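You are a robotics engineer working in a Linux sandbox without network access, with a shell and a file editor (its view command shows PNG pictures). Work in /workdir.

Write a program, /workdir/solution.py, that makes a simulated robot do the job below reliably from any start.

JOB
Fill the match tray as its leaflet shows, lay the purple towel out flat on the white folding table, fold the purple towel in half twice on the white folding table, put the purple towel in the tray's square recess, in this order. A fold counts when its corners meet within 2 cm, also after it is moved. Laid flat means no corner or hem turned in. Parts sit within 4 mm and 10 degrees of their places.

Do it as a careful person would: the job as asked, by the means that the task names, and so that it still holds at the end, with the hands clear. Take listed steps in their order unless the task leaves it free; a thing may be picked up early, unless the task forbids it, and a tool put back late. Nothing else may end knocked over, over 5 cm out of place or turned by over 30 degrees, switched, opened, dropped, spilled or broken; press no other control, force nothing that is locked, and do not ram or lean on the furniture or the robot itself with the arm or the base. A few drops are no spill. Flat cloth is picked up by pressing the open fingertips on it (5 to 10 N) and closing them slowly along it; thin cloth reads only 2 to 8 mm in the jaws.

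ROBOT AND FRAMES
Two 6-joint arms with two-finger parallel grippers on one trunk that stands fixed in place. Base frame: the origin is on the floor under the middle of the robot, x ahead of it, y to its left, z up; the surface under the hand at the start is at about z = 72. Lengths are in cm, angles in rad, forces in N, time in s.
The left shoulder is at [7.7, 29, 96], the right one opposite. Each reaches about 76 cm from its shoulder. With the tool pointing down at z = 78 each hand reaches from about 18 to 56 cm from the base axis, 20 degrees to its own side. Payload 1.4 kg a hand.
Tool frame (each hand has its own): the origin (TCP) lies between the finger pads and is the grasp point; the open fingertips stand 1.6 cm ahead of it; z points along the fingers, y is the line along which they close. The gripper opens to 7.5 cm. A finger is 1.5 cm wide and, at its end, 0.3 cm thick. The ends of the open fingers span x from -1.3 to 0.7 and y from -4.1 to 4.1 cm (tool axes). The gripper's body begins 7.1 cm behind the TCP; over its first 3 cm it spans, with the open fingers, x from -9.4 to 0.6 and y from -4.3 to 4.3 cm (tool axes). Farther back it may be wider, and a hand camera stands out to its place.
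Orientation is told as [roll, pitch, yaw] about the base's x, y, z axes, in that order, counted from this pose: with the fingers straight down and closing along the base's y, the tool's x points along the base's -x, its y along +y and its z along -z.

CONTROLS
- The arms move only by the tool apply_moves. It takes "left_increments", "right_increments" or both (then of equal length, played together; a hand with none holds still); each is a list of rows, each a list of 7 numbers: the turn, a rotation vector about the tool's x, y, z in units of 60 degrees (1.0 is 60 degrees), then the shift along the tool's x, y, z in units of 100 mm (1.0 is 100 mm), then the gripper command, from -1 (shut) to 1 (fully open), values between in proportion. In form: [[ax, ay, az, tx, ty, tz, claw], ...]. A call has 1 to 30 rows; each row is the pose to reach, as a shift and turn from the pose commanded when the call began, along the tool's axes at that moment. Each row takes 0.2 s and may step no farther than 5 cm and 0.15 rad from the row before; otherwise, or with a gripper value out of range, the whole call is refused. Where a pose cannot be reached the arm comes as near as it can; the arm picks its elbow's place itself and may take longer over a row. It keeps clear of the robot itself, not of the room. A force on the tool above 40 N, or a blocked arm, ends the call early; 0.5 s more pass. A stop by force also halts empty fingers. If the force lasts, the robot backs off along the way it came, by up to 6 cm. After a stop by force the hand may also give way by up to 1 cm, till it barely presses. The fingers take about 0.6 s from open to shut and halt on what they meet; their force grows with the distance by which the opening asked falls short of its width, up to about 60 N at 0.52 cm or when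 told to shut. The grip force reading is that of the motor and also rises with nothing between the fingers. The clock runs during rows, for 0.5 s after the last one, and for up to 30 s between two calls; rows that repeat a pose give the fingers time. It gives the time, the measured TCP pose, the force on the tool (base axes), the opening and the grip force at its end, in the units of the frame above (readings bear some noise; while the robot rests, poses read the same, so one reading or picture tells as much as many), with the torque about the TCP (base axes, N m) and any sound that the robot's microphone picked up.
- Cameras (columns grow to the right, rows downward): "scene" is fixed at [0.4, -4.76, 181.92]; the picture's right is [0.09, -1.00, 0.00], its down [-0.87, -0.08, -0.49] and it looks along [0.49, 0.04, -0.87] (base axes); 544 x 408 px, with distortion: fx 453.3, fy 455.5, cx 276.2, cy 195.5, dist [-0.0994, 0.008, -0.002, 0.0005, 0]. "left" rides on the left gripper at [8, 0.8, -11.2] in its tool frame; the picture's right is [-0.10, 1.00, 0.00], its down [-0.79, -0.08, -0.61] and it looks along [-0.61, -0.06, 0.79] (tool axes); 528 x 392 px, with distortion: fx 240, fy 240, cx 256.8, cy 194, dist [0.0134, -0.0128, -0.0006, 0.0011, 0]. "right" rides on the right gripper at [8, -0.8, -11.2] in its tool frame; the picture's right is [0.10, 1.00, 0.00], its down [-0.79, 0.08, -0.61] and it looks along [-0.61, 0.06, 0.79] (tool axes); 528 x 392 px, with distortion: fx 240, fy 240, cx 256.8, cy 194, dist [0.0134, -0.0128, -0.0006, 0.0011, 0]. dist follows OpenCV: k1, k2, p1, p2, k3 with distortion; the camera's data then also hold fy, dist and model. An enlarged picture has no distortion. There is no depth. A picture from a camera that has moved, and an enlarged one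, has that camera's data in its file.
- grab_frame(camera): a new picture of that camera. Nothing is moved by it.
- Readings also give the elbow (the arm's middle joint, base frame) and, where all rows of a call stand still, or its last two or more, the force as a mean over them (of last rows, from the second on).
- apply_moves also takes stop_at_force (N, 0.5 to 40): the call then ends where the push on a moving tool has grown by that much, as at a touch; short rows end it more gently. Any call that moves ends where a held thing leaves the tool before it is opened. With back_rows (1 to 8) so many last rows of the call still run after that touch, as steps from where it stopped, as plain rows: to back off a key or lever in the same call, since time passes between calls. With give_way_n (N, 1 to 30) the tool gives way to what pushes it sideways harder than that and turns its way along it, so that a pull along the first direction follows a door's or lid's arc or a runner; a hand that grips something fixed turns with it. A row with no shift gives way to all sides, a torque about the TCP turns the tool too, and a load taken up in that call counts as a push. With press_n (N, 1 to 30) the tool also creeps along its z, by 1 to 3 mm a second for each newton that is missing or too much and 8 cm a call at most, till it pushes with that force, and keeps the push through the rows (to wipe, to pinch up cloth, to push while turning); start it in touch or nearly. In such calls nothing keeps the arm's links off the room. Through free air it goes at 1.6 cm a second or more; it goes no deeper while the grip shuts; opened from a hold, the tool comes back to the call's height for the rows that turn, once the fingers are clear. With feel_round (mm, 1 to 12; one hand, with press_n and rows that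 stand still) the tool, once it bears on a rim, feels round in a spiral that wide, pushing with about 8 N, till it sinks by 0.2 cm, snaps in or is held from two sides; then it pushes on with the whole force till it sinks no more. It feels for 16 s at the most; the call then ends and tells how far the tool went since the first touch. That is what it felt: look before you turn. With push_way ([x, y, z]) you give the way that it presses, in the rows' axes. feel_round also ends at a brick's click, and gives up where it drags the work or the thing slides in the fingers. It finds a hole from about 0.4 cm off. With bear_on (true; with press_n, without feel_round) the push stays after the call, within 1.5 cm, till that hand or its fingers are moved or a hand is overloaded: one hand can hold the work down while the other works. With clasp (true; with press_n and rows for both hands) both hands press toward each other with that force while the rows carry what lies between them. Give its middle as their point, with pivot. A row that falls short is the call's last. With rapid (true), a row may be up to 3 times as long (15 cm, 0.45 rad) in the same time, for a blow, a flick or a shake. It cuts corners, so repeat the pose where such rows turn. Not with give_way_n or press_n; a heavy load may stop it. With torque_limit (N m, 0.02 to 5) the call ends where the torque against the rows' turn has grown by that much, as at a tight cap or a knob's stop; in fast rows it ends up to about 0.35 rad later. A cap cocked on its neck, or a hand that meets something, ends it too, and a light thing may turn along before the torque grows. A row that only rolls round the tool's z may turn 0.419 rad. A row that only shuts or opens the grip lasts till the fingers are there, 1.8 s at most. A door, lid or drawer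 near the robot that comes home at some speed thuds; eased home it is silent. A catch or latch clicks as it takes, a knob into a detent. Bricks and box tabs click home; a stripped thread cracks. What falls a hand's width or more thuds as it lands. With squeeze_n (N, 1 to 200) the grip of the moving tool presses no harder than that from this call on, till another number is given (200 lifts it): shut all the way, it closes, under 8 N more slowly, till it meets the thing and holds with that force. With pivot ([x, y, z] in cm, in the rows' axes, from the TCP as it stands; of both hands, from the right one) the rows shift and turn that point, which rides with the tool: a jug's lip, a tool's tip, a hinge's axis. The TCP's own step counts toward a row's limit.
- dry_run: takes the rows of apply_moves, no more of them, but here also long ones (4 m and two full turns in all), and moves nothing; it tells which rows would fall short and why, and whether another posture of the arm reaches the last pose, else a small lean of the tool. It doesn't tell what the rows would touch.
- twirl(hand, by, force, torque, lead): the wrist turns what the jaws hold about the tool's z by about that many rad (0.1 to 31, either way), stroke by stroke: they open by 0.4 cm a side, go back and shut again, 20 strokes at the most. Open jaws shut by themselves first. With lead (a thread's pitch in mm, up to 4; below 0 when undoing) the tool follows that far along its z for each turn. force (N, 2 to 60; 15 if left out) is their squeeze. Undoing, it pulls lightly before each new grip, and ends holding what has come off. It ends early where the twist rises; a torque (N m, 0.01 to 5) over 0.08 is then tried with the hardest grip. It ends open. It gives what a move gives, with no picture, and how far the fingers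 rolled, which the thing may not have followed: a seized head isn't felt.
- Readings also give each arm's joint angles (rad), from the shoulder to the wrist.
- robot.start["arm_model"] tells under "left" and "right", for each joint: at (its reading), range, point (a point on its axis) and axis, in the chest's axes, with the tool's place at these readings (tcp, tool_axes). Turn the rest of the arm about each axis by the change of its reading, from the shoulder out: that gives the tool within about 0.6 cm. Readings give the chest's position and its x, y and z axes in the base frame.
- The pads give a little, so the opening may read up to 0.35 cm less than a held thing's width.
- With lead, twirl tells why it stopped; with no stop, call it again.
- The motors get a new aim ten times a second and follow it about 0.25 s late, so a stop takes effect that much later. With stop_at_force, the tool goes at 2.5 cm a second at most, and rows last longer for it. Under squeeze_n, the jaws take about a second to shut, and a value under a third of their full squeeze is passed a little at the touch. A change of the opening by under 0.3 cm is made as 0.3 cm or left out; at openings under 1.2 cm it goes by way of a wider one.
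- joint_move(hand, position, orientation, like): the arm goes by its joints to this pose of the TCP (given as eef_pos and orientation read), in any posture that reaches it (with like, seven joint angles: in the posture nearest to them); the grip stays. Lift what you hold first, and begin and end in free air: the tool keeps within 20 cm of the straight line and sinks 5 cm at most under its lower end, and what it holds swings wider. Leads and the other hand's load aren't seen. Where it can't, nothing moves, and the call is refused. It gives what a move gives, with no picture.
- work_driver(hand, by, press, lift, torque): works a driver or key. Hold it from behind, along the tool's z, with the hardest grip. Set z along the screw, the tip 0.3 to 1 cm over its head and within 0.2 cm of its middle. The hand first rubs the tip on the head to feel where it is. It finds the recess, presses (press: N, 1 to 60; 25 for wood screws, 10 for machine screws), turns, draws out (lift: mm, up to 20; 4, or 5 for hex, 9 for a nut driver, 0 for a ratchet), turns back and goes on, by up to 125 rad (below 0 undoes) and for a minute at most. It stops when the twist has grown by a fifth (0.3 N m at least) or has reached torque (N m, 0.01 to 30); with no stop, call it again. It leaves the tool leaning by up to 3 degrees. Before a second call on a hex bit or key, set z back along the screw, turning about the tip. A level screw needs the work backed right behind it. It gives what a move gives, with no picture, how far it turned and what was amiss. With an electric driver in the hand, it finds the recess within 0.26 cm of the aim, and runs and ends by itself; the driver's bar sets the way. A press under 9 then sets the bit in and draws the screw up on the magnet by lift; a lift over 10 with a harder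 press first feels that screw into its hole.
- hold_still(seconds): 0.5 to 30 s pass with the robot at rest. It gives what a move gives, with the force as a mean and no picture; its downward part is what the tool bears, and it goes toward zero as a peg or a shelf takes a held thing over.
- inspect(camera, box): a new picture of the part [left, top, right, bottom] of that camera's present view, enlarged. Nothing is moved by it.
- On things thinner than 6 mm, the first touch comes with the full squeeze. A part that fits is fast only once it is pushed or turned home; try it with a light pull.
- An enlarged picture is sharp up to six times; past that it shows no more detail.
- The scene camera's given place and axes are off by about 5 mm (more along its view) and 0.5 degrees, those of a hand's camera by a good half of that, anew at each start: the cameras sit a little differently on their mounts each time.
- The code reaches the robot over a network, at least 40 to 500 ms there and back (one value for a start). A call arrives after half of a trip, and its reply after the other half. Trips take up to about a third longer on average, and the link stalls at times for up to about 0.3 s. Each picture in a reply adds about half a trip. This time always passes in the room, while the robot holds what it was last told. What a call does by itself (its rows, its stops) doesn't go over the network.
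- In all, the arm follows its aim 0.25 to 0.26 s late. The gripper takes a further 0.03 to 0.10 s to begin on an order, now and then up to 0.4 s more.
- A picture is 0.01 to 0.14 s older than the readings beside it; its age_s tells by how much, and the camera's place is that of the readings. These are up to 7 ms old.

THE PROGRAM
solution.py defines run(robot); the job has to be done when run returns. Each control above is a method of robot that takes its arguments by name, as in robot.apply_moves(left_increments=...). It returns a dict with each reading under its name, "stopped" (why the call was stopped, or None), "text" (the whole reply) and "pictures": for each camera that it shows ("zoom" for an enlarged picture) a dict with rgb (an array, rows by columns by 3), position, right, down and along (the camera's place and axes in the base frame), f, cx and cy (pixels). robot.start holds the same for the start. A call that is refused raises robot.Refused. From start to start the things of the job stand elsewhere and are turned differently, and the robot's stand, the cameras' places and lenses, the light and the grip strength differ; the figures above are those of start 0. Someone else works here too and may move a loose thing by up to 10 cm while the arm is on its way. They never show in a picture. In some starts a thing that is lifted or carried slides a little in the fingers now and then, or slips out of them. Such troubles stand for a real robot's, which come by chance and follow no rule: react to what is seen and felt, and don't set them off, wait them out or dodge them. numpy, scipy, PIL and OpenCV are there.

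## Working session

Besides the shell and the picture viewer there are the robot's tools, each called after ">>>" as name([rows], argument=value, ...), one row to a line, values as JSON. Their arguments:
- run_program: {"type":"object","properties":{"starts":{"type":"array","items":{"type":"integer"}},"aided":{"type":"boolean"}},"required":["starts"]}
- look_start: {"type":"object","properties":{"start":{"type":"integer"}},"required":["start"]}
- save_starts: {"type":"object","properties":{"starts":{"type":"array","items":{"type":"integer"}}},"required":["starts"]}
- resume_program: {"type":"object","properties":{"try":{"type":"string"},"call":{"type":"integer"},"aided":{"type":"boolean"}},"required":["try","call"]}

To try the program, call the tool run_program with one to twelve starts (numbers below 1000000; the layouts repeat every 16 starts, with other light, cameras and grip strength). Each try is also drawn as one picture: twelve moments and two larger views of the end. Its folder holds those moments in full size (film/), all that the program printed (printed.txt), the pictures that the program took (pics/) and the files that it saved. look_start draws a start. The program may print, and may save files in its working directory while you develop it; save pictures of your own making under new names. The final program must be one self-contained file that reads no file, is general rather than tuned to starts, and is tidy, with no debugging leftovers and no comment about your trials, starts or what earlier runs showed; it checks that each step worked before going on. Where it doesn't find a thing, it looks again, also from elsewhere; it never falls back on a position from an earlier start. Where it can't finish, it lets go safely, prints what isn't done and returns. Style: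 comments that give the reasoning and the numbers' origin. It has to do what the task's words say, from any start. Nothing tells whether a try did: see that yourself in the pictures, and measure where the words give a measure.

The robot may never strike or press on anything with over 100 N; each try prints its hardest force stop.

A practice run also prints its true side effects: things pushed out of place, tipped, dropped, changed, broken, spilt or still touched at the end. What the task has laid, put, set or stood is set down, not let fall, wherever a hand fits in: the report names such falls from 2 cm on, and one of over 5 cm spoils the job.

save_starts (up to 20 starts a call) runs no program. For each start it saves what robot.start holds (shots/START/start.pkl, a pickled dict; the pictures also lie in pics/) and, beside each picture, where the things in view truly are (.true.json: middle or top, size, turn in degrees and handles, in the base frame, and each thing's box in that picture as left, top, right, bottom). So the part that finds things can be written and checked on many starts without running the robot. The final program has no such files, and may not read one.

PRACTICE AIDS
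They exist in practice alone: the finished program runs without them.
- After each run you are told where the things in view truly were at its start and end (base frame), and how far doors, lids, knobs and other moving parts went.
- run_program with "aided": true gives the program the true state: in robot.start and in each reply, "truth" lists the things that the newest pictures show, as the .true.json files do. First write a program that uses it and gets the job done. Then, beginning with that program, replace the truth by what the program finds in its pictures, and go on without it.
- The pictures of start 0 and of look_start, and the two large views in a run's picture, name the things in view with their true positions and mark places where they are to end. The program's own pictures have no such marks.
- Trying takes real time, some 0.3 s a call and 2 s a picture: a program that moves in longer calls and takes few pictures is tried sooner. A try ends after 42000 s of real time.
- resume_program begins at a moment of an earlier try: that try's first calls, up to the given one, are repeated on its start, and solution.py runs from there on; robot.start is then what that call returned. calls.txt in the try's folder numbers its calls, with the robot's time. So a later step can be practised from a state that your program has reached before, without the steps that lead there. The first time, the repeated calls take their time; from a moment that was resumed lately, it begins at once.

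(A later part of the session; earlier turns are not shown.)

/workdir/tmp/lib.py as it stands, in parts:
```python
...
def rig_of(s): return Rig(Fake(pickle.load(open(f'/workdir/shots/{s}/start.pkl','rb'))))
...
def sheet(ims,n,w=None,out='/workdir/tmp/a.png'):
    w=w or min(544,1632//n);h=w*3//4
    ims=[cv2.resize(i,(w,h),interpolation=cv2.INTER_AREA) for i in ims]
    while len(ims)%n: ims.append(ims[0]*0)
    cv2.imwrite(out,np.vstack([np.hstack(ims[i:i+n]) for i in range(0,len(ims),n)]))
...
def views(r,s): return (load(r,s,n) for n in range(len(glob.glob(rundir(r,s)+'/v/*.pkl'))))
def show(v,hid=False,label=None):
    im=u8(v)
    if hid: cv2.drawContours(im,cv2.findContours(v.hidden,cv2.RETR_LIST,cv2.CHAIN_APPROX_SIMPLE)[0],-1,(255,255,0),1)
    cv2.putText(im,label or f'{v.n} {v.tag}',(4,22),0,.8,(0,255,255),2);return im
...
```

```bash
cd /workdir && cat tmp/e7.py; cat tmp/e5.py; cat tmp/lib.py; cat tmp/ed.py; cat tmp/sv.py; cat tmp/oc.py
```

```text
def tw(): return D.truth['purple towel']
def own(): return np.array(tw()['own_corners'],float)
def state(rig,tag):
    o=own(); log('==',tag,'open',tw()['lies_open'],'top',tw()['top_z'],'own',o.tolist(),[(a.side,tip_of(a),round(a.gap,2)) for a in rig.arms.values()])
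def shot(rig,tag,arms=(),scene=True,m=5):
    D.tag=tag
    for a in arms: rig.look(a,[tip_of(a)],m)
    if scene: rig.look(None,np.r_[own(),[tw()['centre']]],9)
    state(rig,tag); D.tag=''
def survey(rig,tag,spots=((0,15,36),)):
    c=at(tw()['centre'],TABLE+.5);D.tag=tag
    for arm in rig.arms.values():
        for turn,tilt,dist in spots:
            poses=[vantage(arm,c,heading(c-SHOULDER[arm.side])+turn*DEG,t*DEG,dist) for t in range(tilt,50,5)]
            poses=[q for q in poses if arm.slack(*q)>.08]
            if poses: rig.go(arm,*poses[0],OPEN); rig.look(arm,[c],17)
    rig.park(*rig.arms.values(),clear=np.array([c+[i,j,0] for i in(-14,14) for j in(-14,14)]))
    v=rig.look(None,[c],19); state(rig,tag); D.tag=''
    return v
def blob(v,z):
    c=np.array(tw()['centre']);ch=Chart(c-24,c+24,.15);m=(ch.draw(v,purple(v),z)>.5)
    return ch.xy[m]
def both(rig,table,spots,opening,force,tag):
    for a in spots: rig.renew(a)
    rig.move({a:rig.over(a,*tip_pose(P+4*UP,R),opening) for a,(P,R) in spots.items()})
    shot(rig,tag+' hover',spots,False,6)
    pinch(rig,spots,force)
    log('pinch',[(a.side,P,hand_yaw(R)/DEG,math.asin(-R[2,0])/DEG,a.force) for a,(P,R) in spots.items()])
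    shot(rig,tag+' shut',spots,False,4)
    rig.move(together({a:[(tip_of(a)+3*UP,a.pose[1])] for a in spots},1.0))
    shot(rig,tag+' lifted',spots,False,5)
    return all(has_cloth(a) for a in spots)
def flatten(rig,table,v,V,site,i_l,i_r):
    L,Rr=rig.arms.values();o=own();pts=blob(v,TABLE+.6);spots={};rel={}
    for a,i in (L,i_l),(Rr,i_r):
        C=o[i];near=pts[np.linalg.norm(pts-C[:2],axis=1)<3];d=unit(at(near.mean(0)-C[:2],0))
        P=at(C+(V['w0']/2-.5)*d,TABLE+LAYER)
        R=pinch_axes(table,a,P,heading(d)+math.pi/2,50)[1]
        y=R[:,1]*np.sign(R[:,1]@d)
        P=at(C+(V['w0']/2-.5)*y+(d-(d@y)*y)*1.5,TABLE+LAYER)
        spots[a]=P,R;rel[a]=wrap(hand_yaw(R)-heading(d));log('corner',C,'d',heading(d)/DEG)
    if not both(rig,table,spots,V['w0'],V['F'],'spread'):
        release(rig,spots);return False
    c,psi=site;far,left=toward(psi),toward(psi+math.pi/2);sg={L:1,Rr:-1}
    mid=at((tip_of(L)+tip_of(Rr))/2,0);heap=at(tw()['centre'],0)
    Rs={a:pinch_axes(table,a,at(c+10.5*far+sg[a]*10.5*left,TABLE+1),psi-sg[a]*45*DEG,25,False)[1] for a in sg}
    top=TABLE+26;start=c-16*far
    rig.move(together({a:[(at(mid-10*far+sg[a]*9*left,TABLE+21),blend(a.pose[1],Rs[a],.5)),(at(start+sg[a]*9*left,top),Rs[a])] for a in sg},2.5))
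    shot(rig,'hung',(),True)
    rig.move(together({a:[(at(start+sg[a]*12*left,top),Rs[a])] for a in sg},1.0),touching=True)
    s=norm(tip_of(L)-tip_of(Rr));log('span',s,L.force,Rr.force);shot(rig,'taut',(),True)
    h=s/2-V['slack'];end=c+h*far
    def curve(a): return lambda t:(at(start+t*(end-start)+sg[a]*h*left,TABLE+1.2+(top-TABLE-1.2)*max(0,1-t/.92)),Rs[a])
    rig.move(along({a:curve(a) for a in sg},20),touching=True)
    rig.move(together({a:[(at(end+sg[a]*h*left,TABLE+.6),Rs[a])] for a in sg},.5),touching=True)
    shot(rig,'laid',sg,False,6)
    release(rig,sg);shot(rig,'let go',sg,False,8)
    return True
def named(psi):
    o=own();c=o.mean(0);far,left=toward(psi),toward(psi+math.pi/2)
    return {(i,j):int(np.argmax((o-c)@(i*far+j*left))) for i in(-1,1) for j in(-1,1)}
def fold1(rig,table,V,psi):
    L,Rr=rig.arms.values();o=own();ix=named(psi);sg={L:1,Rr:-1}
    far=unit(at(o[ix[1,1]]+o[ix[1,-1]]-o[ix[-1,1]]-o[ix[-1,-1]],0));left=np.cross(UP,far);psi=heading(far)
    spots={};ends={};inset={}
    for a,s in sg.items():
        C=o[ix[1,s]];R=pinch_axes(table,a,C-1.5*far-1.5*s*left,psi-s*(90-V['turn'])*DEG,20,False)[1]
        d=R[:,1]*-np.sign(R[:,1]@far);ang=math.acos(min(1,-d@far));n=unit(-s*left-(-s*left@d)*d)
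        off=(V['w']/2-V['over'])*d+(1.3+max(0,-V['over'])*.3)*math.cos(2*ang)*n
        spots[a]=at(C+off,TABLE+LAYER),R;inset[a]=off-2*(off@far)*far
        yaw=psi-s*(math.pi/2+ang)
        ends[a]=pinch_axes(table,a,o[ix[-1,s]]+inset[a],yaw,60,False)[1]
    if not both(rig,table,spots,V['w'],V['F'],'fold1'):
        release(rig,spots);return False
    o=own();A={a:tip_of(a) for a in sg};RA={a:a.pose[1] for a in sg}
    B={a:at(o[ix[-1,s]]+inset[a],TABLE+1.0) for a,s in sg.items()}
    def curve(a,t0,t1):
        def f(t):
            t=t0+t*(t1-t0);ph=.25+t*(math.pi-.25);k=(math.cos(.25)-math.cos(ph))/(math.cos(.25)+1)
            return at(A[a]+k*(B[a]-A[a]),TABLE+1.0+V['arc']*norm((B[a]-A[a])[:2])/2*math.sin(ph)),blend(RA[a],ends[a],k)
        return f
    rig.move(along({a:curve(a,0,.8) for a in sg},16));shot(rig,'fold1 arc',sg,True,11)
    o=own();B={a:at(o[ix[-1,s]]+inset[a],TABLE+1.0) for a,s in sg.items()}
    rig.move(along({a:curve(a,.8,1) for a in sg},6),touching=True);log('aim',list(B.values()),'inset',list(inset.values()),[hand_yaw(R)/DEG for R in ends.values()])
    shot(rig,'fold1 down',sg,False,6)
    release(rig,sg);shot(rig,'fold1 let go',sg,False,8)
    o=own();log('FOLD1',[o[ix[1,s]]-o[ix[-1,s]] for s in(1,-1)])
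    return ix
def fold2(rig,table,V,ix):
    L,Rr=rig.arms.values();o=own()
    left=unit(at(o[ix[-1,1]]-o[ix[-1,-1]],0));far=np.cross(left,UP)
    def spot(s,o): return (o[ix[1,s]]+o[ix[-1,s]])/2+V['u2']*far-s*(V['w2']/2-V['over2'])*left
    P=at(spot(1,o),TABLE+2*LAYER);R=pinch_axes(table,L,P,heading(far),0)[1]
    if not both(rig,table,{L:(P,R)},V['w2'],V['F']+1,'fold2'):
        release(rig,[L]);return False
    A=tip_of(L);RA=L.pose[1]
    def curve(t0,t1):
        def f(t):
            t=t0+t*(t1-t0);ph=.25+t*(math.pi-.25);k=(math.cos(.25)-math.cos(ph))/(math.cos(.25)+1)
            return at(A+k*(B-A),TABLE+1.8+V['arc']*norm((B-A)[:2])/2*math.sin(ph)),R
        return f
    B=spot(-1,own());rig.move(along({L:curve(0,.8)},16));shot(rig,'fold2 arc',[L],True,11)
    B=spot(-1,own());rig.move(along({L:curve(.8,1)},6),touching=True);log('aim',B)
    shot(rig,'fold2 down',[L],False,8)
    release(rig,[L]);shot(rig,'fold2 let go',[L],False,9)
    o=own();log('FOLD2',o-o[ix[-1,-1]],max(norm(a-b) for a in o for b in o))
    return left
def carry(rig,table,V,v,left):
    L,Rr=rig.arms.values();far=np.cross(left,UP);pts=blob(v,TABLE+1.5)
    a,b=pts@far[:2],pts@left[:2];spine=np.percentile(b,99);mid=(np.percentile(a,1)+np.percentile(a,99))/2
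    log('packet',np.percentile(a,[1,99]),np.percentile(b,[1,99]))
    P=at(mid*far+(spine+.6-V['w3']/2)*left,TABLE+3*LAYER);goal=table.tray.point(RECESS_U,0,TRAY_FLOOR)
    R=pinch_axes(table,Rr,P,heading(far),15)[1]
    if not both(rig,table,{Rr:(P,R)},V['w3'],V['F']+2,'carry'):
        release(rig,[Rr]);return False
    lv=table.tray.axes[:,1];R2=pinch_axes(table,Rr,goal+4*lv+2.5*UP,table.tray.yaw,10,False)[1]
    rig.move(together({Rr:[(at(P-5*left,TABLE+15),R),(at(goal-7*lv,TABLE+14),R2)]},2.5));shot(rig,'carried',[Rr],True,12)
    rig.move(along({Rr:lambda t:(at(goal+(-7+10.5*t)*lv,TABLE+14-12.3*t),R2)},12),touching=True);shot(rig,'in',[Rr],False,10)
    release(rig,[Rr],Rr.gap+2.5);shot(rig,'end',[Rr],False,12)
    o=own();log('END',table.tray.local(o),max(norm(a-b) for a in o for b in o))
BASE=dict(w0=4.5,F=6.5,slack=.2,turn=0,w=4.0,over=.5,arc=.85,u2=5.0,w2=5.0,over2=.5,w3=6.0)
VAR={4:{},5:dict(turn=45),12:dict(turn=45,w=3.0,w0=3.5,w2=4,u2=3.5),20:dict(over=-.8,over2=-.8,w3=7.4),21:dict(turn=45,over=-1.5,w2=6.5,w3=5),28:dict(turn=20,w=5.0,F=8,w0=5.5,u2=2.5)}
def run(robot):
    rig=Rig(robot)
    try:
        tray=calibrate(rig)
        table=Table(rig,tray)
        if START not in VAR:
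            try: fill_tray(table)
            finally: rig.park(*rig.arms.values()); rig.look(); survey(rig,'heap',((0,15,30),(-30,15,24),(30,15,24)))
            return
        V={**BASE,**VAR[START]};log(V)
        v=survey(rig,'heap',((0,15,30),(-30,15,24),(30,15,24)))
        site=np.array([38.,{4:24.5,5:18,12:15.5}[START%16],0]),0.
        pair=3,2
        for k in range(3):
            flatten(rig,table,v,V,site,*pair)
            v=survey(rig,'flat?');o=own()
            sides=np.linalg.norm(o-np.roll(o,1,0),axis=1);log('FLAT',sides,tw()['lies_open'])
            if sides.min()>22.5: break
            if sides.min()>16: ix=named(0);pair=ix[1,1],ix[1,-1]
        else: return
        ix=fold1(rig,table,V,0.) or fold1(rig,table,{**V,'w':5.5,'F':9,'over':-1},0.)
        v=survey(rig,'half')
        left=fold2(rig,table,V,ix)
        if left is False: left=fold2(rig,table,{**V,'w2':7,'F':9,'over2':-1},ix)
        v=survey(rig,'quarter')
        carry(rig,table,V,v,left)
        survey(rig,'final')
    except Exception:
        log(_tb.format_exc()); print('error')

def run(robot):
    rig=Rig(robot)
    try:
        tray=calibrate(rig)
        table=Table(rig,tray)
        fill_tray(table)
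        rig.park(*rig.arms.values()); rig.look()
        print('ok')
    except Exception:
        log(_tb.format_exc()); print('error')
import glob,pickle,json,time,sys
for f in sorted(glob.glob('/workdir/src/[1-8]0_*.py')): exec(compile(open(f).read(),f,'exec'))
np.set_printoptions(precision=2,suppress=True,linewidth=190)
def truth(s): return {t['name']:t for t in json.load(open(f'/workdir/shots/{s}/pics/000_scene.true.json'))['things']}
class Fake:
    def __init__(s,start): s.start=start
def rig_of(s): return Rig(Fake(pickle.load(open(f'/workdir/shots/{s}/start.pkl','rb'))))
def u8(v): return np.clip(v.rgb[:,:,::-1]*220,0,255).astype('u1').copy()
def sheet(ims,n,w=None,out='/workdir/tmp/a.png'):
    w=w or min(544,1632//n);h=w*3//4
    ims=[cv2.resize(i,(w,h),interpolation=cv2.INTER_AREA) for i in ims]
    while len(ims)%n: ims.append(ims[0]*0)
    cv2.imwrite(out,np.vstack([np.hstack(ims[i:i+n]) for i in range(0,len(ims),n)]))
NAMES={'white ball':'white match ball','red ball':'red match ball','yellow ball':'yellow match ball','blue chalk':'blue match chalk','green chalk':'green match chalk','timer':'sand shot timer','pick':'capped tip pick','shaper':'round tip shaper'}
def rundir(r,s): return '/workdir/runs/%03d_start%d'%(r,s)
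def load(r,s,n):
    d=pickle.load(open(rundir(r,s)+'/v/%03d.pkl'%n,'rb'));v=View.__new__(View);v.__dict__=d
    v.rgb=cv2.imdecode(d['png'],1).astype('f4')/d['white'];v.hidden=cv2.imdecode(d['hid'],0)
    v.smooth=cv2.GaussianBlur(v.rgb,(0,0),.7);v.hsv=cv2.cvtColor(v.smooth,cv2.COLOR_RGB2HSV);v.n=n
    return v
def views(r,s): return (load(r,s,n) for n in range(len(glob.glob(rundir(r,s)+'/v/*.pkl'))))
def show(v,hid=False,label=None):
    im=u8(v)
    if hid: cv2.drawContours(im,cv2.findContours(v.hidden,cv2.RETR_LIST,cv2.CHAIN_APPROX_SIMPLE)[0],-1,(255,255,0),1)
    cv2.putText(im,label or f'{v.n} {v.tag}',(4,22),0,.8,(0,255,255),2);return im
def dots(im,px,col=(0,255,0),r=1):
    for p in np.reshape(px,(-1,2)):
        if np.isfinite(p).all() and abs(p).max()<5000: cv2.circle(im,(int(round(p[0])),int(round(p[1]))),r,col,-1)
    return im
def sub(path,old,new,count=1):
    path='/workdir/src/'+path;s=open(path).read()
    assert old in s,(path,old[:60])
    open(path,'w').write(s.replace(old,new) if count==0 else s.replace(old,new,count))
def between(path,a,b,new):
    path='/workdir/src/'+path;s=open(path).read();i=s.index(a);j=s.index(b,i) if b else len(s)
    open(path,'w').write(s[:i]+new+s[j:])
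B,R,T,P,F,C,M,DV='10_base.py','20_rig.py','30_tray.py','40_parts.py','50_fill.py','60_cloth.py','90_main.py','dev2.py'
# sv.py RUN START "[idx]" ncols [h]
exec(open('/workdir/tmp/lib.py').read())
r,s=int(sys.argv[1]),int(sys.argv[2]);N=len(glob.glob(rundir(r,s)+'/v/*.pkl'))
sheet([show(load(r,s,i%N),len(sys.argv)>5) for i in eval(sys.argv[3]) if i<N],int(sys.argv[4]))
exec(open('/workdir/tmp/lib.py').read())
ims=[]
for r,s,n in eval(sys.argv[1]):
    v=load(r,s,n);im=show(v,label=f'{s}/{n} {v.tag}')
    t=v.truth['purple towel']
    for i,c in enumerate(t['own_corners']):
        p=v.project(np.array(c));dots(im,p,(0,255,0),3)
        if abs(p).max()<2000: cv2.putText(im,str(i+1),(int(p[0])+5,int(p[1])),0,.8,(0,0,255),2)
    ims.append(im)
sheet(ims,int(sys.argv[2]))
```

```bash
cd /workdir && python3 tmp/oc.py "[(10,0,202),(10,3,197),(10,4,17),(10,7,27),(10,9,168),(10,11,25),(10,12,17),(10,14,161),(10,21,17),(10,28,17),(10,21,32),(10,28,32)]" 4
```

```text
(no output)
```

View /workdir/tmp/a.png

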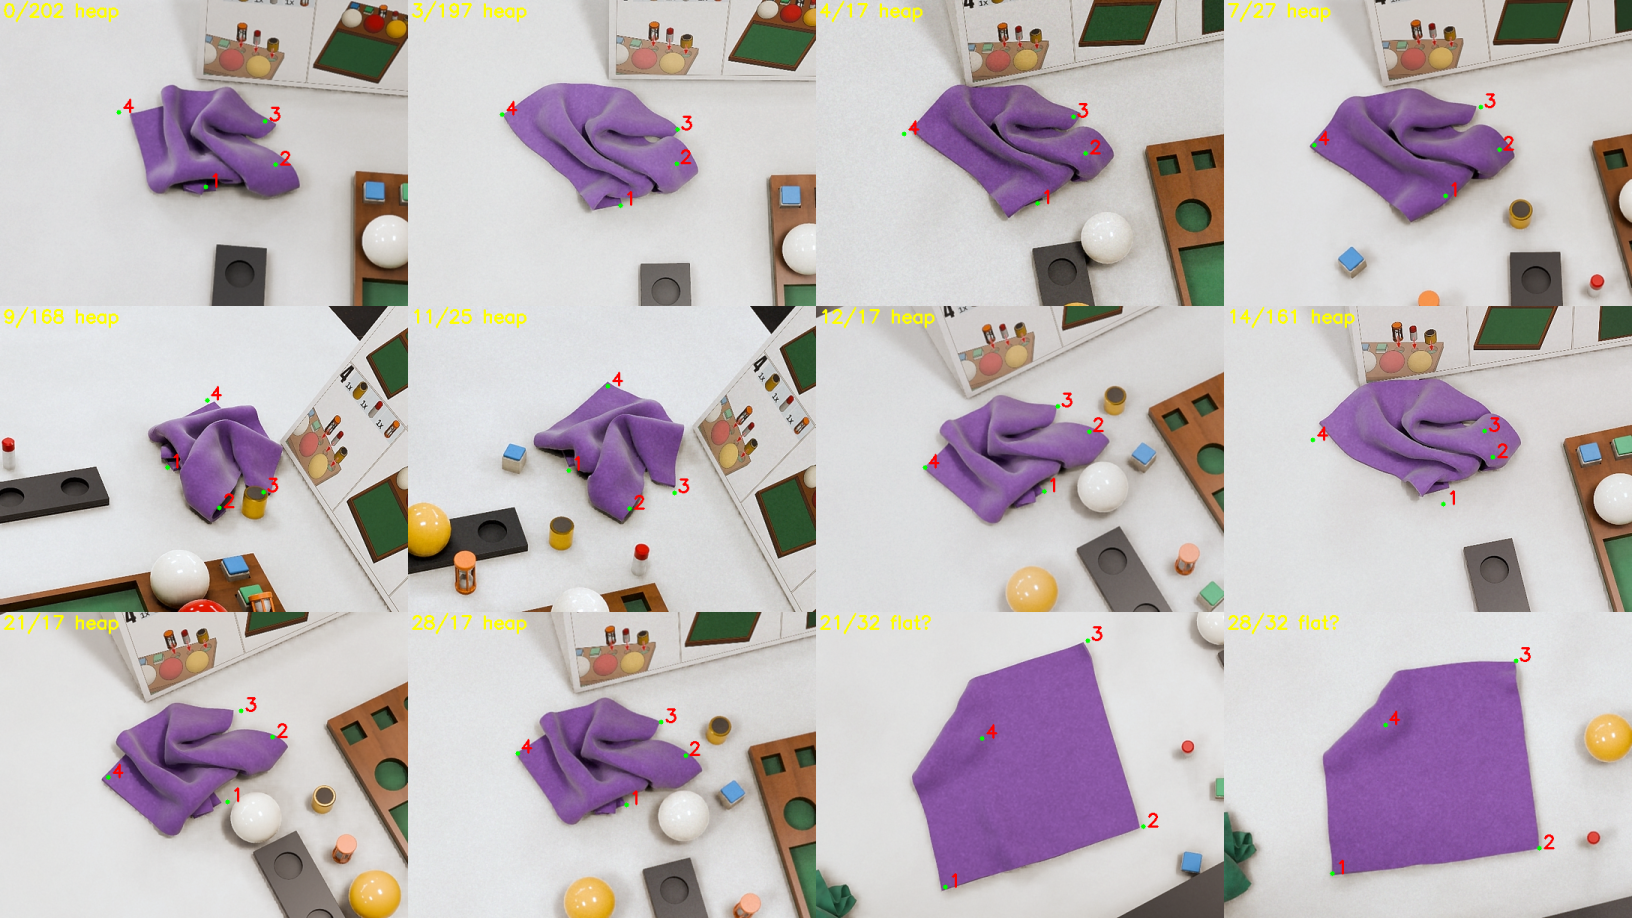

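```bash
cd /workdir && for s in 4 5 12 20; do echo "--- $s"; grep -E "FLAT|FOLD1|FOLD2|END|span|packet|aim|w0|fold1 (down|let go)|fold2 (down|let go)" runs/010_start$s/dev.txt | cut -c1-330; done
```

```text
--- 4
[  48.6  119 p11] {'w0': 4.5, 'F': 6.5, 'slack': 0.2, 'turn': 0, 'w': 4.0, 'over': 0.5, 'arc': 0.85, 'u2': 5.0, 'w2': 5.0, 'over2': 0.5, 'w3': 6.0}
[ 127.2  578 p25] span 22.377 [ 0.  -2.8  0.4] [0.8 3.  0.1]
[ 173.9  835 p33] FLAT [24.67 25.31 16.62 25.14] 0.83
[ 201.0 1078 p40] span 21.0 [-0.2 -4.1 -0.9] [ 1.4  6.2 -0.1]
[ 247.5 1363 p48] FLAT [25.52 25.74 25.09 24.53] 1.0
[ 289.8 1704 p57] aim [array([26.47, 35.89, 73.  ]), array([27.8 , 12.79, 73.  ])] inset [array([ 1.57, -1.21,  0.  ]), array([1.3 , 1.49, 0.  ])] [-86.60028584087674, -261.6002858408768]
[ 289.8 1715 p59] == fold1 down open 0.44 top 75.3 own [[25.2, 37.1, 72.2], [26.5, 11.3, 72.3], [28.3, 12.4, 74.3], [27.0, 36.0, 73.2]] [('left', array([26.37, 35.63, 73.11]), 0.39), ('right', array([27.91, 13.73, 73.9 ]), 0.45)]
[ 294.8 1757 p61] == fold1 let go open 0.56 top 74.0 own [[25.9, 37.2, 72.3], [26.3, 11.4, 72.3], [23.5, 11.4, 72.8], [22.1, 36.8, 72.3]] [('left', array([26.35, 35.77, 79.07]), 2.99), ('right', array([27.95, 13.17, 79.21]), 3.05)]
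[ 294.8 1757 p61] FOLD1 [array([-3.8, -0.4,  0. ]), array([-2.8,  0. ,  0.5])]
[ 352.0 2010 p69] aim [28.77 15.83 72.55]
[ 352.0 2015 p70] == fold2 down open 0.24 top 76.4 own [[26.6, 16.8, 74.2], [25.3, 13.7, 72.3], [22.5, 13.8, 72.9], [23.1, 16.9, 75.3]] [('left', array([29.1 , 15.62, 74.01]), 0.72), ('right', array([ 14.54, -54.05,  95.42]), 7.5)]
[ 359.9 2082 p71] == fold2 let go open 0.31 top 75.8 own [[25.6, 11.2, 75.4], [25.3, 13.7, 72.2], [22.5, 13.8, 72.4], [22.8, 10.3, 75.8]] [('left', array([29.04, 15.58, 80.08]), 3.02), ('right', array([ 14.52, -54.02,  95.41]), 7.5)]
[ 359.9 2082 p71] FOLD2 [[ 0.3 -2.5  3.2]
[ 383.1 2150 p74] packet [23.33 37.27] [ 9.27 23.4 ]
--- 5
[  43.6  122 p11] {'w0': 4.5, 'F': 6.5, 'slack': 0.2, 'turn': 45, 'w': 4.0, 'over': 0.5, 'arc': 0.85, 'u2': 5.0, 'w2': 5.0, 'over2': 0.5, 'w3': 6.0}
--- 12
[  45.3  130 p11] {'w0': 3.5, 'F': 6.5, 'slack': 0.2, 'turn': 45, 'w': 3.0, 'over': 0.5, 'arc': 0.85, 'u2': 3.5, 'w2': 4, 'over2': 0.5, 'w3': 6.0}
[ 115.9  554 p25] span 22.887 [-0.2 -1.6 -0.2] [ 0.2  4.1 -0.1]
[ 153.3  709 p33] FLAT [25.56 25.83 25.34 24.97] 1.0
[ 186.6  983 p42] aim [array([27.47, 29.26, 73.  ]), array([26.14,  4.87, 73.  ])] inset [array([ 0.67, -0.74,  0.  ]), array([0.74, 0.67, 0.  ])] [-118.04238548662805, -228.04238548662804]
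[ 186.6  990 p44] == fold1 down open 0.46 top 74.9 own [[26.8, 29.9, 72.3], [25.9, 4.5, 72.3], [26.4, 5.5, 74.0], [28.3, 28.8, 73.2]] [('left', array([27.52, 28.87, 73.07]), 0.33), ('right', array([26.55,  6.07, 73.72]), 0.26)]
[ 189.4 1017 p46] == fold1 let go open 0.55 top 74.1 own [[26.7, 29.9, 72.3], [25.8, 4.4, 72.3], [23.4, 4.6, 72.4], [24.4, 29.9, 72.9]] [('left', array([27.58, 29.07, 79.14]), 3.01), ('right', array([26.21,  5.6 , 79.17]), 2.97)]
[ 189.4 1017 p46] FOLD1 [array([-2.3,  0. ,  0.6]), array([-2.4,  0.2,  0.1])]
[ 247.5 1292 p54] aim [27.75  7.48 72.35]
[ 247.5 1295 p55] == fold2 down open 0.24 top 76.3 own [[26.3, 8.5, 74.3], [25.3, 5.9, 72.3], [22.9, 6.3, 72.4], [24.3, 9.3, 76.1]] [('left', array([28.01,  7.27, 74.01]), 0.81), ('right', array([ 14.46, -53.97,  95.48]), 7.46)]
[ 250.1 1320 p56] == fold2 let go open 0.33 top 74.7 own [[24.4, 3.7, 73.5], [25.3, 6.0, 72.2], [22.8, 6.4, 72.3], [22.6, 1.7, 72.3]] [('left', array([27.99,  7.34, 79.99]), 3.01), ('right', array([ 14.46, -53.96,  95.48]), 7.46)]
[ 250.1 1320 p56] FOLD2 [[-0.9 -2.3  1.3]
[ 272.1 1380 p59] packet [22.48 36.2 ] [ 2.83 17.53]
[ 303.4 1745 p66] END [[-13.16  -4.53  73.8 ]
--- 20
[  41.6  117 p11] {'w0': 4.5, 'F': 6.5, 'slack': 0.2, 'turn': 0, 'w': 4.0, 'over': -0.8, 'arc': 0.85, 'u2': 5.0, 'w2': 5.0, 'over2': -0.8, 'w3': 7.4}
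[ 111.6  568 p25] span 22.283 [ 0.  -2.6 -0.6] [ 0.1  3.2 -0.5]
[ 148.9  724 p33] FLAT [25.48 25.36 17.05 25.36] 0.87
[ 176.7  985 p40] span 21.297 [-0.2 -2.6 -0.1] [-0.1  4.7  0.6]
[ 213.6 1129 p48] FLAT [25.51 25.91 25.32 24.91] 1.0
[ 238.7 1344 p57] aim [array([29.02, 36.3 , 73.  ]), array([29.68, 13.58, 73.  ])] inset [array([ 2.82, -1.5 ,  0.  ]), array([2.78, 1.58, 0.  ])] [-89.09777883846985, -269.0977788384699]
[ 238.7 1348 p59] == fold1 down open 0.45 top 75.3 own [[26.5, 37.9, 72.3], [26.9, 12.0, 72.3], [31.2, 12.1, 73.7], [30.6, 36.9, 73.9]] [('left', array([28.89, 36.2 , 73.15]), 0.39), ('right', array([30.04, 14.37, 73.87]), 0.35)]
[ 241.2 1371 p61] == fold1 let go open 0.45 top 75.1 own [[27.7, 37.9, 72.3], [27.5, 12.2, 72.3], [32.2, 11.8, 73.7], [32.0, 37.4, 74.1]] [('left', array([28.88, 36.24, 79.38]), 2.99), ('right', array([30.08, 14.34, 79.87]), 3.06)]
[ 241.2 1371 p61] FOLD1 [array([ 4.3, -0.5,  1.8]), array([ 4.7, -0.4,  1.4])]
[ 291.8 1625 p69] aim [34.43 16.96 73.15]
[ 291.8 1627 p70] == fold2 down open 0.19 top 78.4 own [[30.5, 21.1, 76.2], [28.0, 14.2, 72.3], [30.1, 13.0, 73.8], [33.9, 17.0, 77.5]] [('left', array([34.79, 16.76, 74.19]), 0.85), ('right', array([ 14.74, -54.18,  95.46]), 7.5)]
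[ 294.2 1654 p71] == fold2 let go open 0.26 top 76.0 own [[26.8, 11.8, 75.0], [28.2, 14.5, 72.3], [30.3, 13.5, 73.0], [29.5, 9.9, 72.3]] [('left', array([34.8 , 16.71, 80.14]), 3.04), ('right', array([ 14.74, -54.18,  95.46]), 7.5)]
[ 294.2 1654 p71] FOLD2 [[-1.4 -2.7  2.7]
[ 314.9 1707 p74] packet [27.84 39.13] [10.5  24.78]
```

```bash
cd /workdir && python3 - <<'E'
exec(open('/workdir/tmp/lib.py').read())
print([(v.n,v.cam[0],v.tag) for v in views(10,12) if v.n>10])
E
python3 tmp/sv.py 10 12 "range(18,46)" 7
```

```text
[(11, 'l', 'heap'), (12, 'l', 'heap'), (13, 'l', 'heap'), (14, 'r', 'heap'), (15, 'r', 'heap'), (16, 'r', 'heap'), (17, 's', 'heap'), (18, 'l', 'spread hover'), (19, 'r', 'spread hover'), (20, 'l', 'spread shut'), (21, 'r', 'spread shut'), (22, 'l', 'spread lifted'), (23, 'r', 'spread lifted'), (24, 's', 'hung'), (25, 's', 'taut'), (26, 'l', 'laid'), (27, 'r', 'laid'), (28, 'l', 'let go'), (29, 'r', 'let go'), (30, 'l', 'flat?'), (31, 'r', 'flat?'), (32, 's', 'flat?'), (33, 'l', 'fold1 hover'), (34, 'r', 'fold1 hover'), (35, 'l', 'fold1 shut'), (36, 'r', 'fold1 shut'), (37, 'l', 'fold1 lifted'), (38, 'r', 'fold1 lifted'), (39, 'l', 'fold1 arc'), (40, 'r', 'fold1 arc'), (41, 's', 'fold1 arc'), (42, 'l', 'fold1 down'), (43, 'r', 'fold1 down'), (44, 'l', 'fold1 let go'), (45, 'r', 'fold1 let go'), (46, 'l', 'half'), (47, 'r', 'half'), (48, 's', 'half'), (49, 'l', 'fold2 hover'), (50, 'l', 'fold2 shut'), (51, 'l', 'fold2 lifted'), (52, 'l', 'fold2 arc'), (53, 's', 'fold2 arc'), (54, 'l', 'fold2 down'), (55, 'l', 'fold2 let go'), (56, 'l', 'quarter'), (57, 'r', 'quarter'), (58, 's', 'quarter'), (59, 'r', 'carry hover'), (60, 'r', 'carry shut'), (61, 'r', 'carry lifted'), (62, 'r', 'carried'), (63, 's', 'carried'), (64, 'r', 'in'), (65, 'r', 'end'), (66, 'l',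 'final'), (67, 'r', 'final'), (68, 's', 'final')]
```

View /workdir/tmp/a.png

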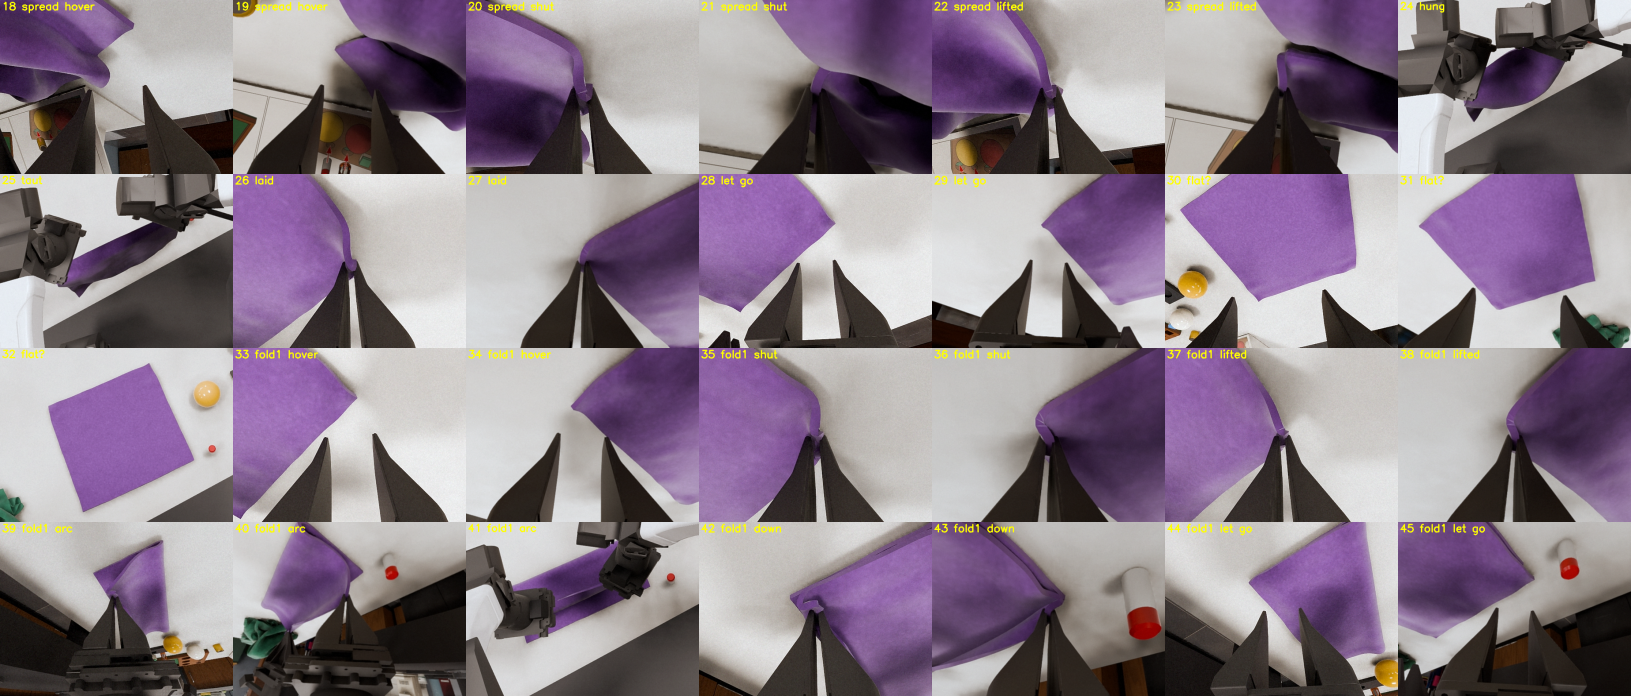

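```bash
cd /workdir && python3 tmp/sv.py 10 12 "range(46,69)" 6; grep -E "carr|in open|end open|END|FLAT|flat\?" -A0 runs/010_start12/dev.txt | cut -c1-300;  grep -E "flat\?|half open" runs/010_start{4,20}/dev.txt | cut -c1-200
```

```text
[ 153.3  709 p33] == flat? open 1.0 top 73.3 own [[26.0, 30.2, 72.5], [24.7, 4.4, 72.3], [50.0, 3.5, 73.3], [51.5, 28.4, 72.3]] [('left', array([14.72, 54.17, 95.25]), 7.48), ('right', array([ 14.89, -54.06,  95.44]), 7.5)]
[ 153.3  709 p33] FLAT [25.56 25.83 25.34 24.97] 1.0
--
[ 280.3 1402 p60] == carry hover open 0.33 top 74.7 own [[24.4, 3.7, 73.5], [25.3, 6.0, 72.2], [22.8, 6.4, 72.3], [22.6, 1.7, 72.3]] [('left', array([14.91, 54.15, 95.2 ]), 7.5), ('right', array([29.79, 14.19, 77.16]), 5.94)]
--
[ 289.2 1527 p61] == carry shut open 0.25 top 76.0 own [[24.6, 4.2, 73.9], [25.4, 6.5, 72.3], [22.9, 6.8, 72.3], [22.6, 2.2, 72.3]] [('left', array([14.93, 54.17, 95.23]), 7.5), ('right', array([29.48, 12.76, 73.36]), 1.54)]
[ 290.9 1559 p62] == carry lifted open 0.24 top 78.6 own [[24.3, 4.4, 73.7], [25.3, 6.8, 72.2], [22.8, 7.3, 72.3], [22.3, 2.5, 72.3]] [('left', array([14.93, 54.17, 95.23]), 7.5), ('right', array([29.56, 12.55, 76.2 ]), 1.41)]
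[ 297.4 1656 p64] == carried open 0.12 top 88.6 own [[22.3, -50.7, 79.6], [23.8, -45.1, 77.7], [21.8, -48.6, 79.2], [21.1, -49.8, 76.1]] [('left', array([14.94, 54.18, 95.24]), 7.5), ('right', array([ 28.12, -46.92,  85.8 ]), 1.32)]
[ 300.8 1714 p65] == in open 0.24 top 77.3 own [[21.8, -44.2, 74.9], [23.6, -40.4, 72.7], [21.3, -41.9, 72.7], [20.6, -46.8, 72.7]] [('left', array([14.94, 54.19, 95.25]), 7.5), ('right', array([ 27.85, -36.8 ,  74.06]), 1.32)]
[ 303.4 1745 p66] == end open 0.3 top 76.1 own [[21.4, -44.4, 73.8], [23.6, -40.4, 72.7], [21.3, -41.9, 72.7], [20.6, -46.9, 72.7]] [('left', array([14.94, 54.19, 95.25]), 7.5), ('right', array([ 27.87, -36.56,  79.95]), 3.83)]
[ 303.4 1745 p66] END [[-13.16  -4.53  73.8 ]
runs/010_start4/dev.txt:[ 173.9  835 p33] == flat? open 0.83 top 74.6 own [[25.4, 33.5, 72.3], [36.6, 10.8, 72.3], [53.1, 12.8, 72.3], [49.7, 37.7, 73.0]] [('left', array([14.92, 54.13, 95.2 ]), 7.5),
runs/010_start4/dev.txt:[ 247.5 1363 p48] == flat? open 1.0 top 73.0 own [[24.1, 36.6, 72.3], [25.6, 10.9, 72.5], [50.6, 13.0, 72.3], [49.6, 37.5, 72.9]] [('left', array([14.81, 54.03, 95.22]), 7.5), 
runs/010_start4/dev.txt:[ 330.4 1836 p64] == half open 0.56 top 74.0 own [[25.9, 37.2, 72.3], [26.3, 11.4, 72.3], [23.5, 11.4, 72.8], [22.1, 36.8, 72.3]] [('left', array([14.81, 54.16, 95.25]), 7.45),
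runs/010_start20/dev.txt:[ 148.9  724 p33] == flat? open 0.87 top 74.7 own [[24.9, 33.8, 72.3], [35.8, 10.9, 72.4], [52.8, 12.2, 72.3], [50.1, 37.4, 73.3]] [('left', array([14.86, 54.09, 95.19]), 7.5)
runs/010_start20/dev.txt:[ 213.6 1129 p48] == flat? open 1.0 top 73.0 own [[24.6, 37.8, 72.3], [25.3, 11.9, 72.3], [50.6, 12.8, 72.3], [50.1, 37.7, 73.0]] [('left', array([14.8 , 54.08, 95.32]), 7.45)
runs/010_start20/dev.txt:[ 273.3 1455 p64] == half open 0.45 top 75.1 own [[27.7, 37.9, 72.3], [27.5, 12.2, 72.3], [32.2, 11.8, 73.7], [32.0, 37.4, 74.1]] [('left', array([14.84, 54.17, 95.28]), 7.5),
```

View /workdir/tmp/a.png

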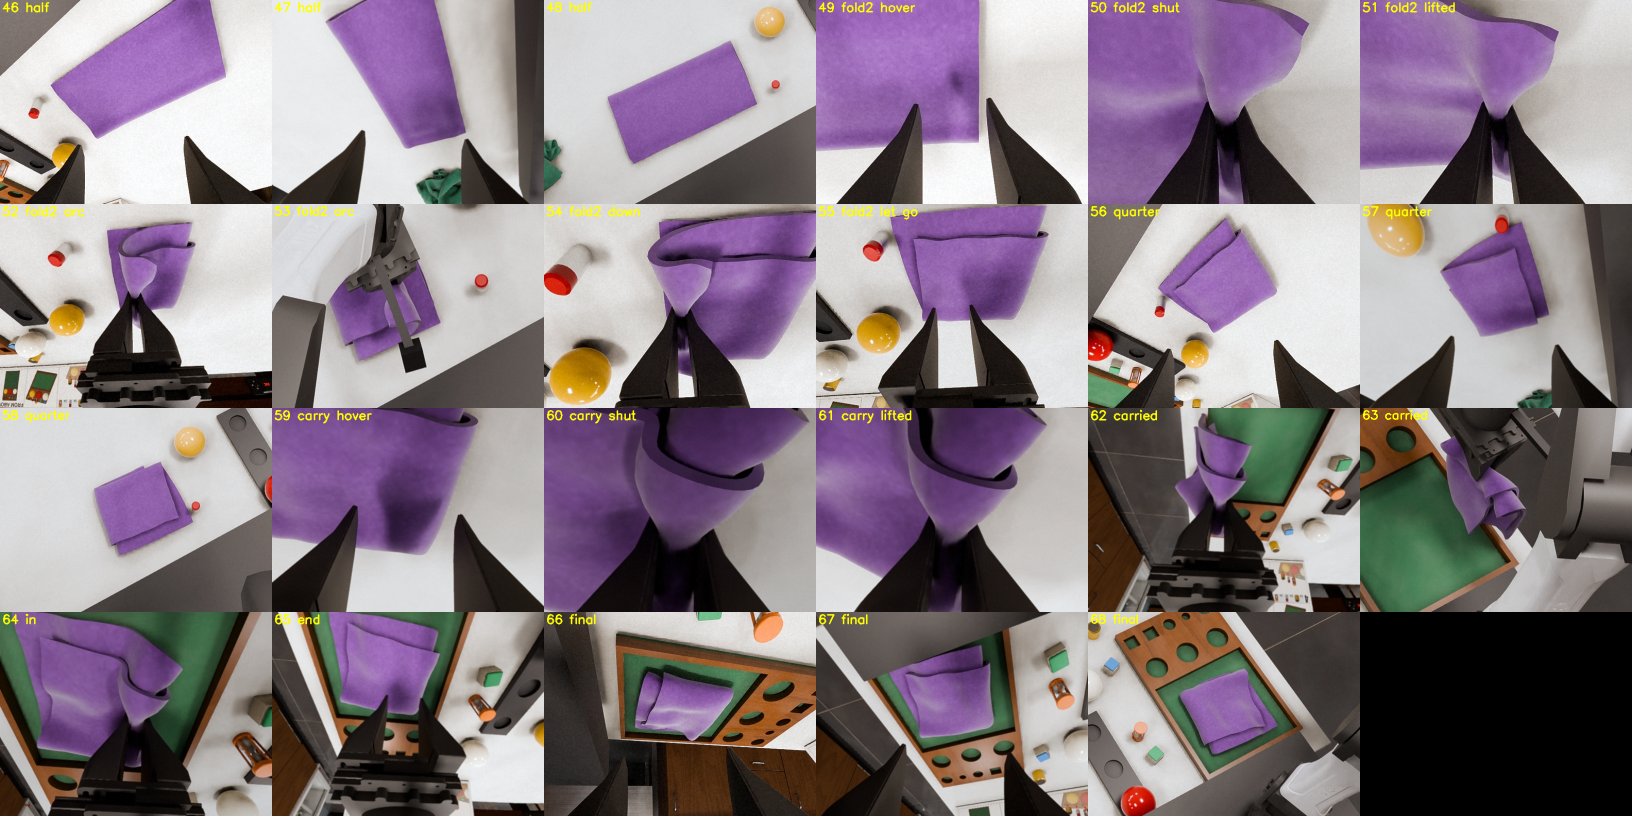

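```bash
cd /workdir && python3 - <<'E'
exec(open('/workdir/tmp/lib.py').read())
ims=[]
for s in range(16):
    r=rig_of(s);v=r.scene
    print(s,v.c,end=' | ')
    if s in (2,5,8,9,11,13): ims.append(show(v,label=str(s)))
sheet(ims,3)
E
```

```text
0 [  0.4   -4.76 181.92] | 1 [ 11.1    8.42 182.71] | 2 [ 74.64 -34.89 166.52] | 3 [ 14.73  10.86 187.91] | 4 [ -4.62  11.6  216.73] | 5 [ -0.16 -83.02 146.9 ] | 6 [ -7.04   6.94 215.24] | 7 [ -0.66   0.63 184.08] | 8 [ -2.85 -77.5  151.53] | 9 [ 19.57 -83.64 148.65] | 10 [  4.68   5.83 221.17] | 11 [ 17.41 -64.79 158.66] | 12 [  5.29   8.21 183.91] | 13 [  7.26  11.91 218.93] | 14 [ 10.17  12.54 184.15] | 15 [ 17.6    8.71 185.14] | 
```

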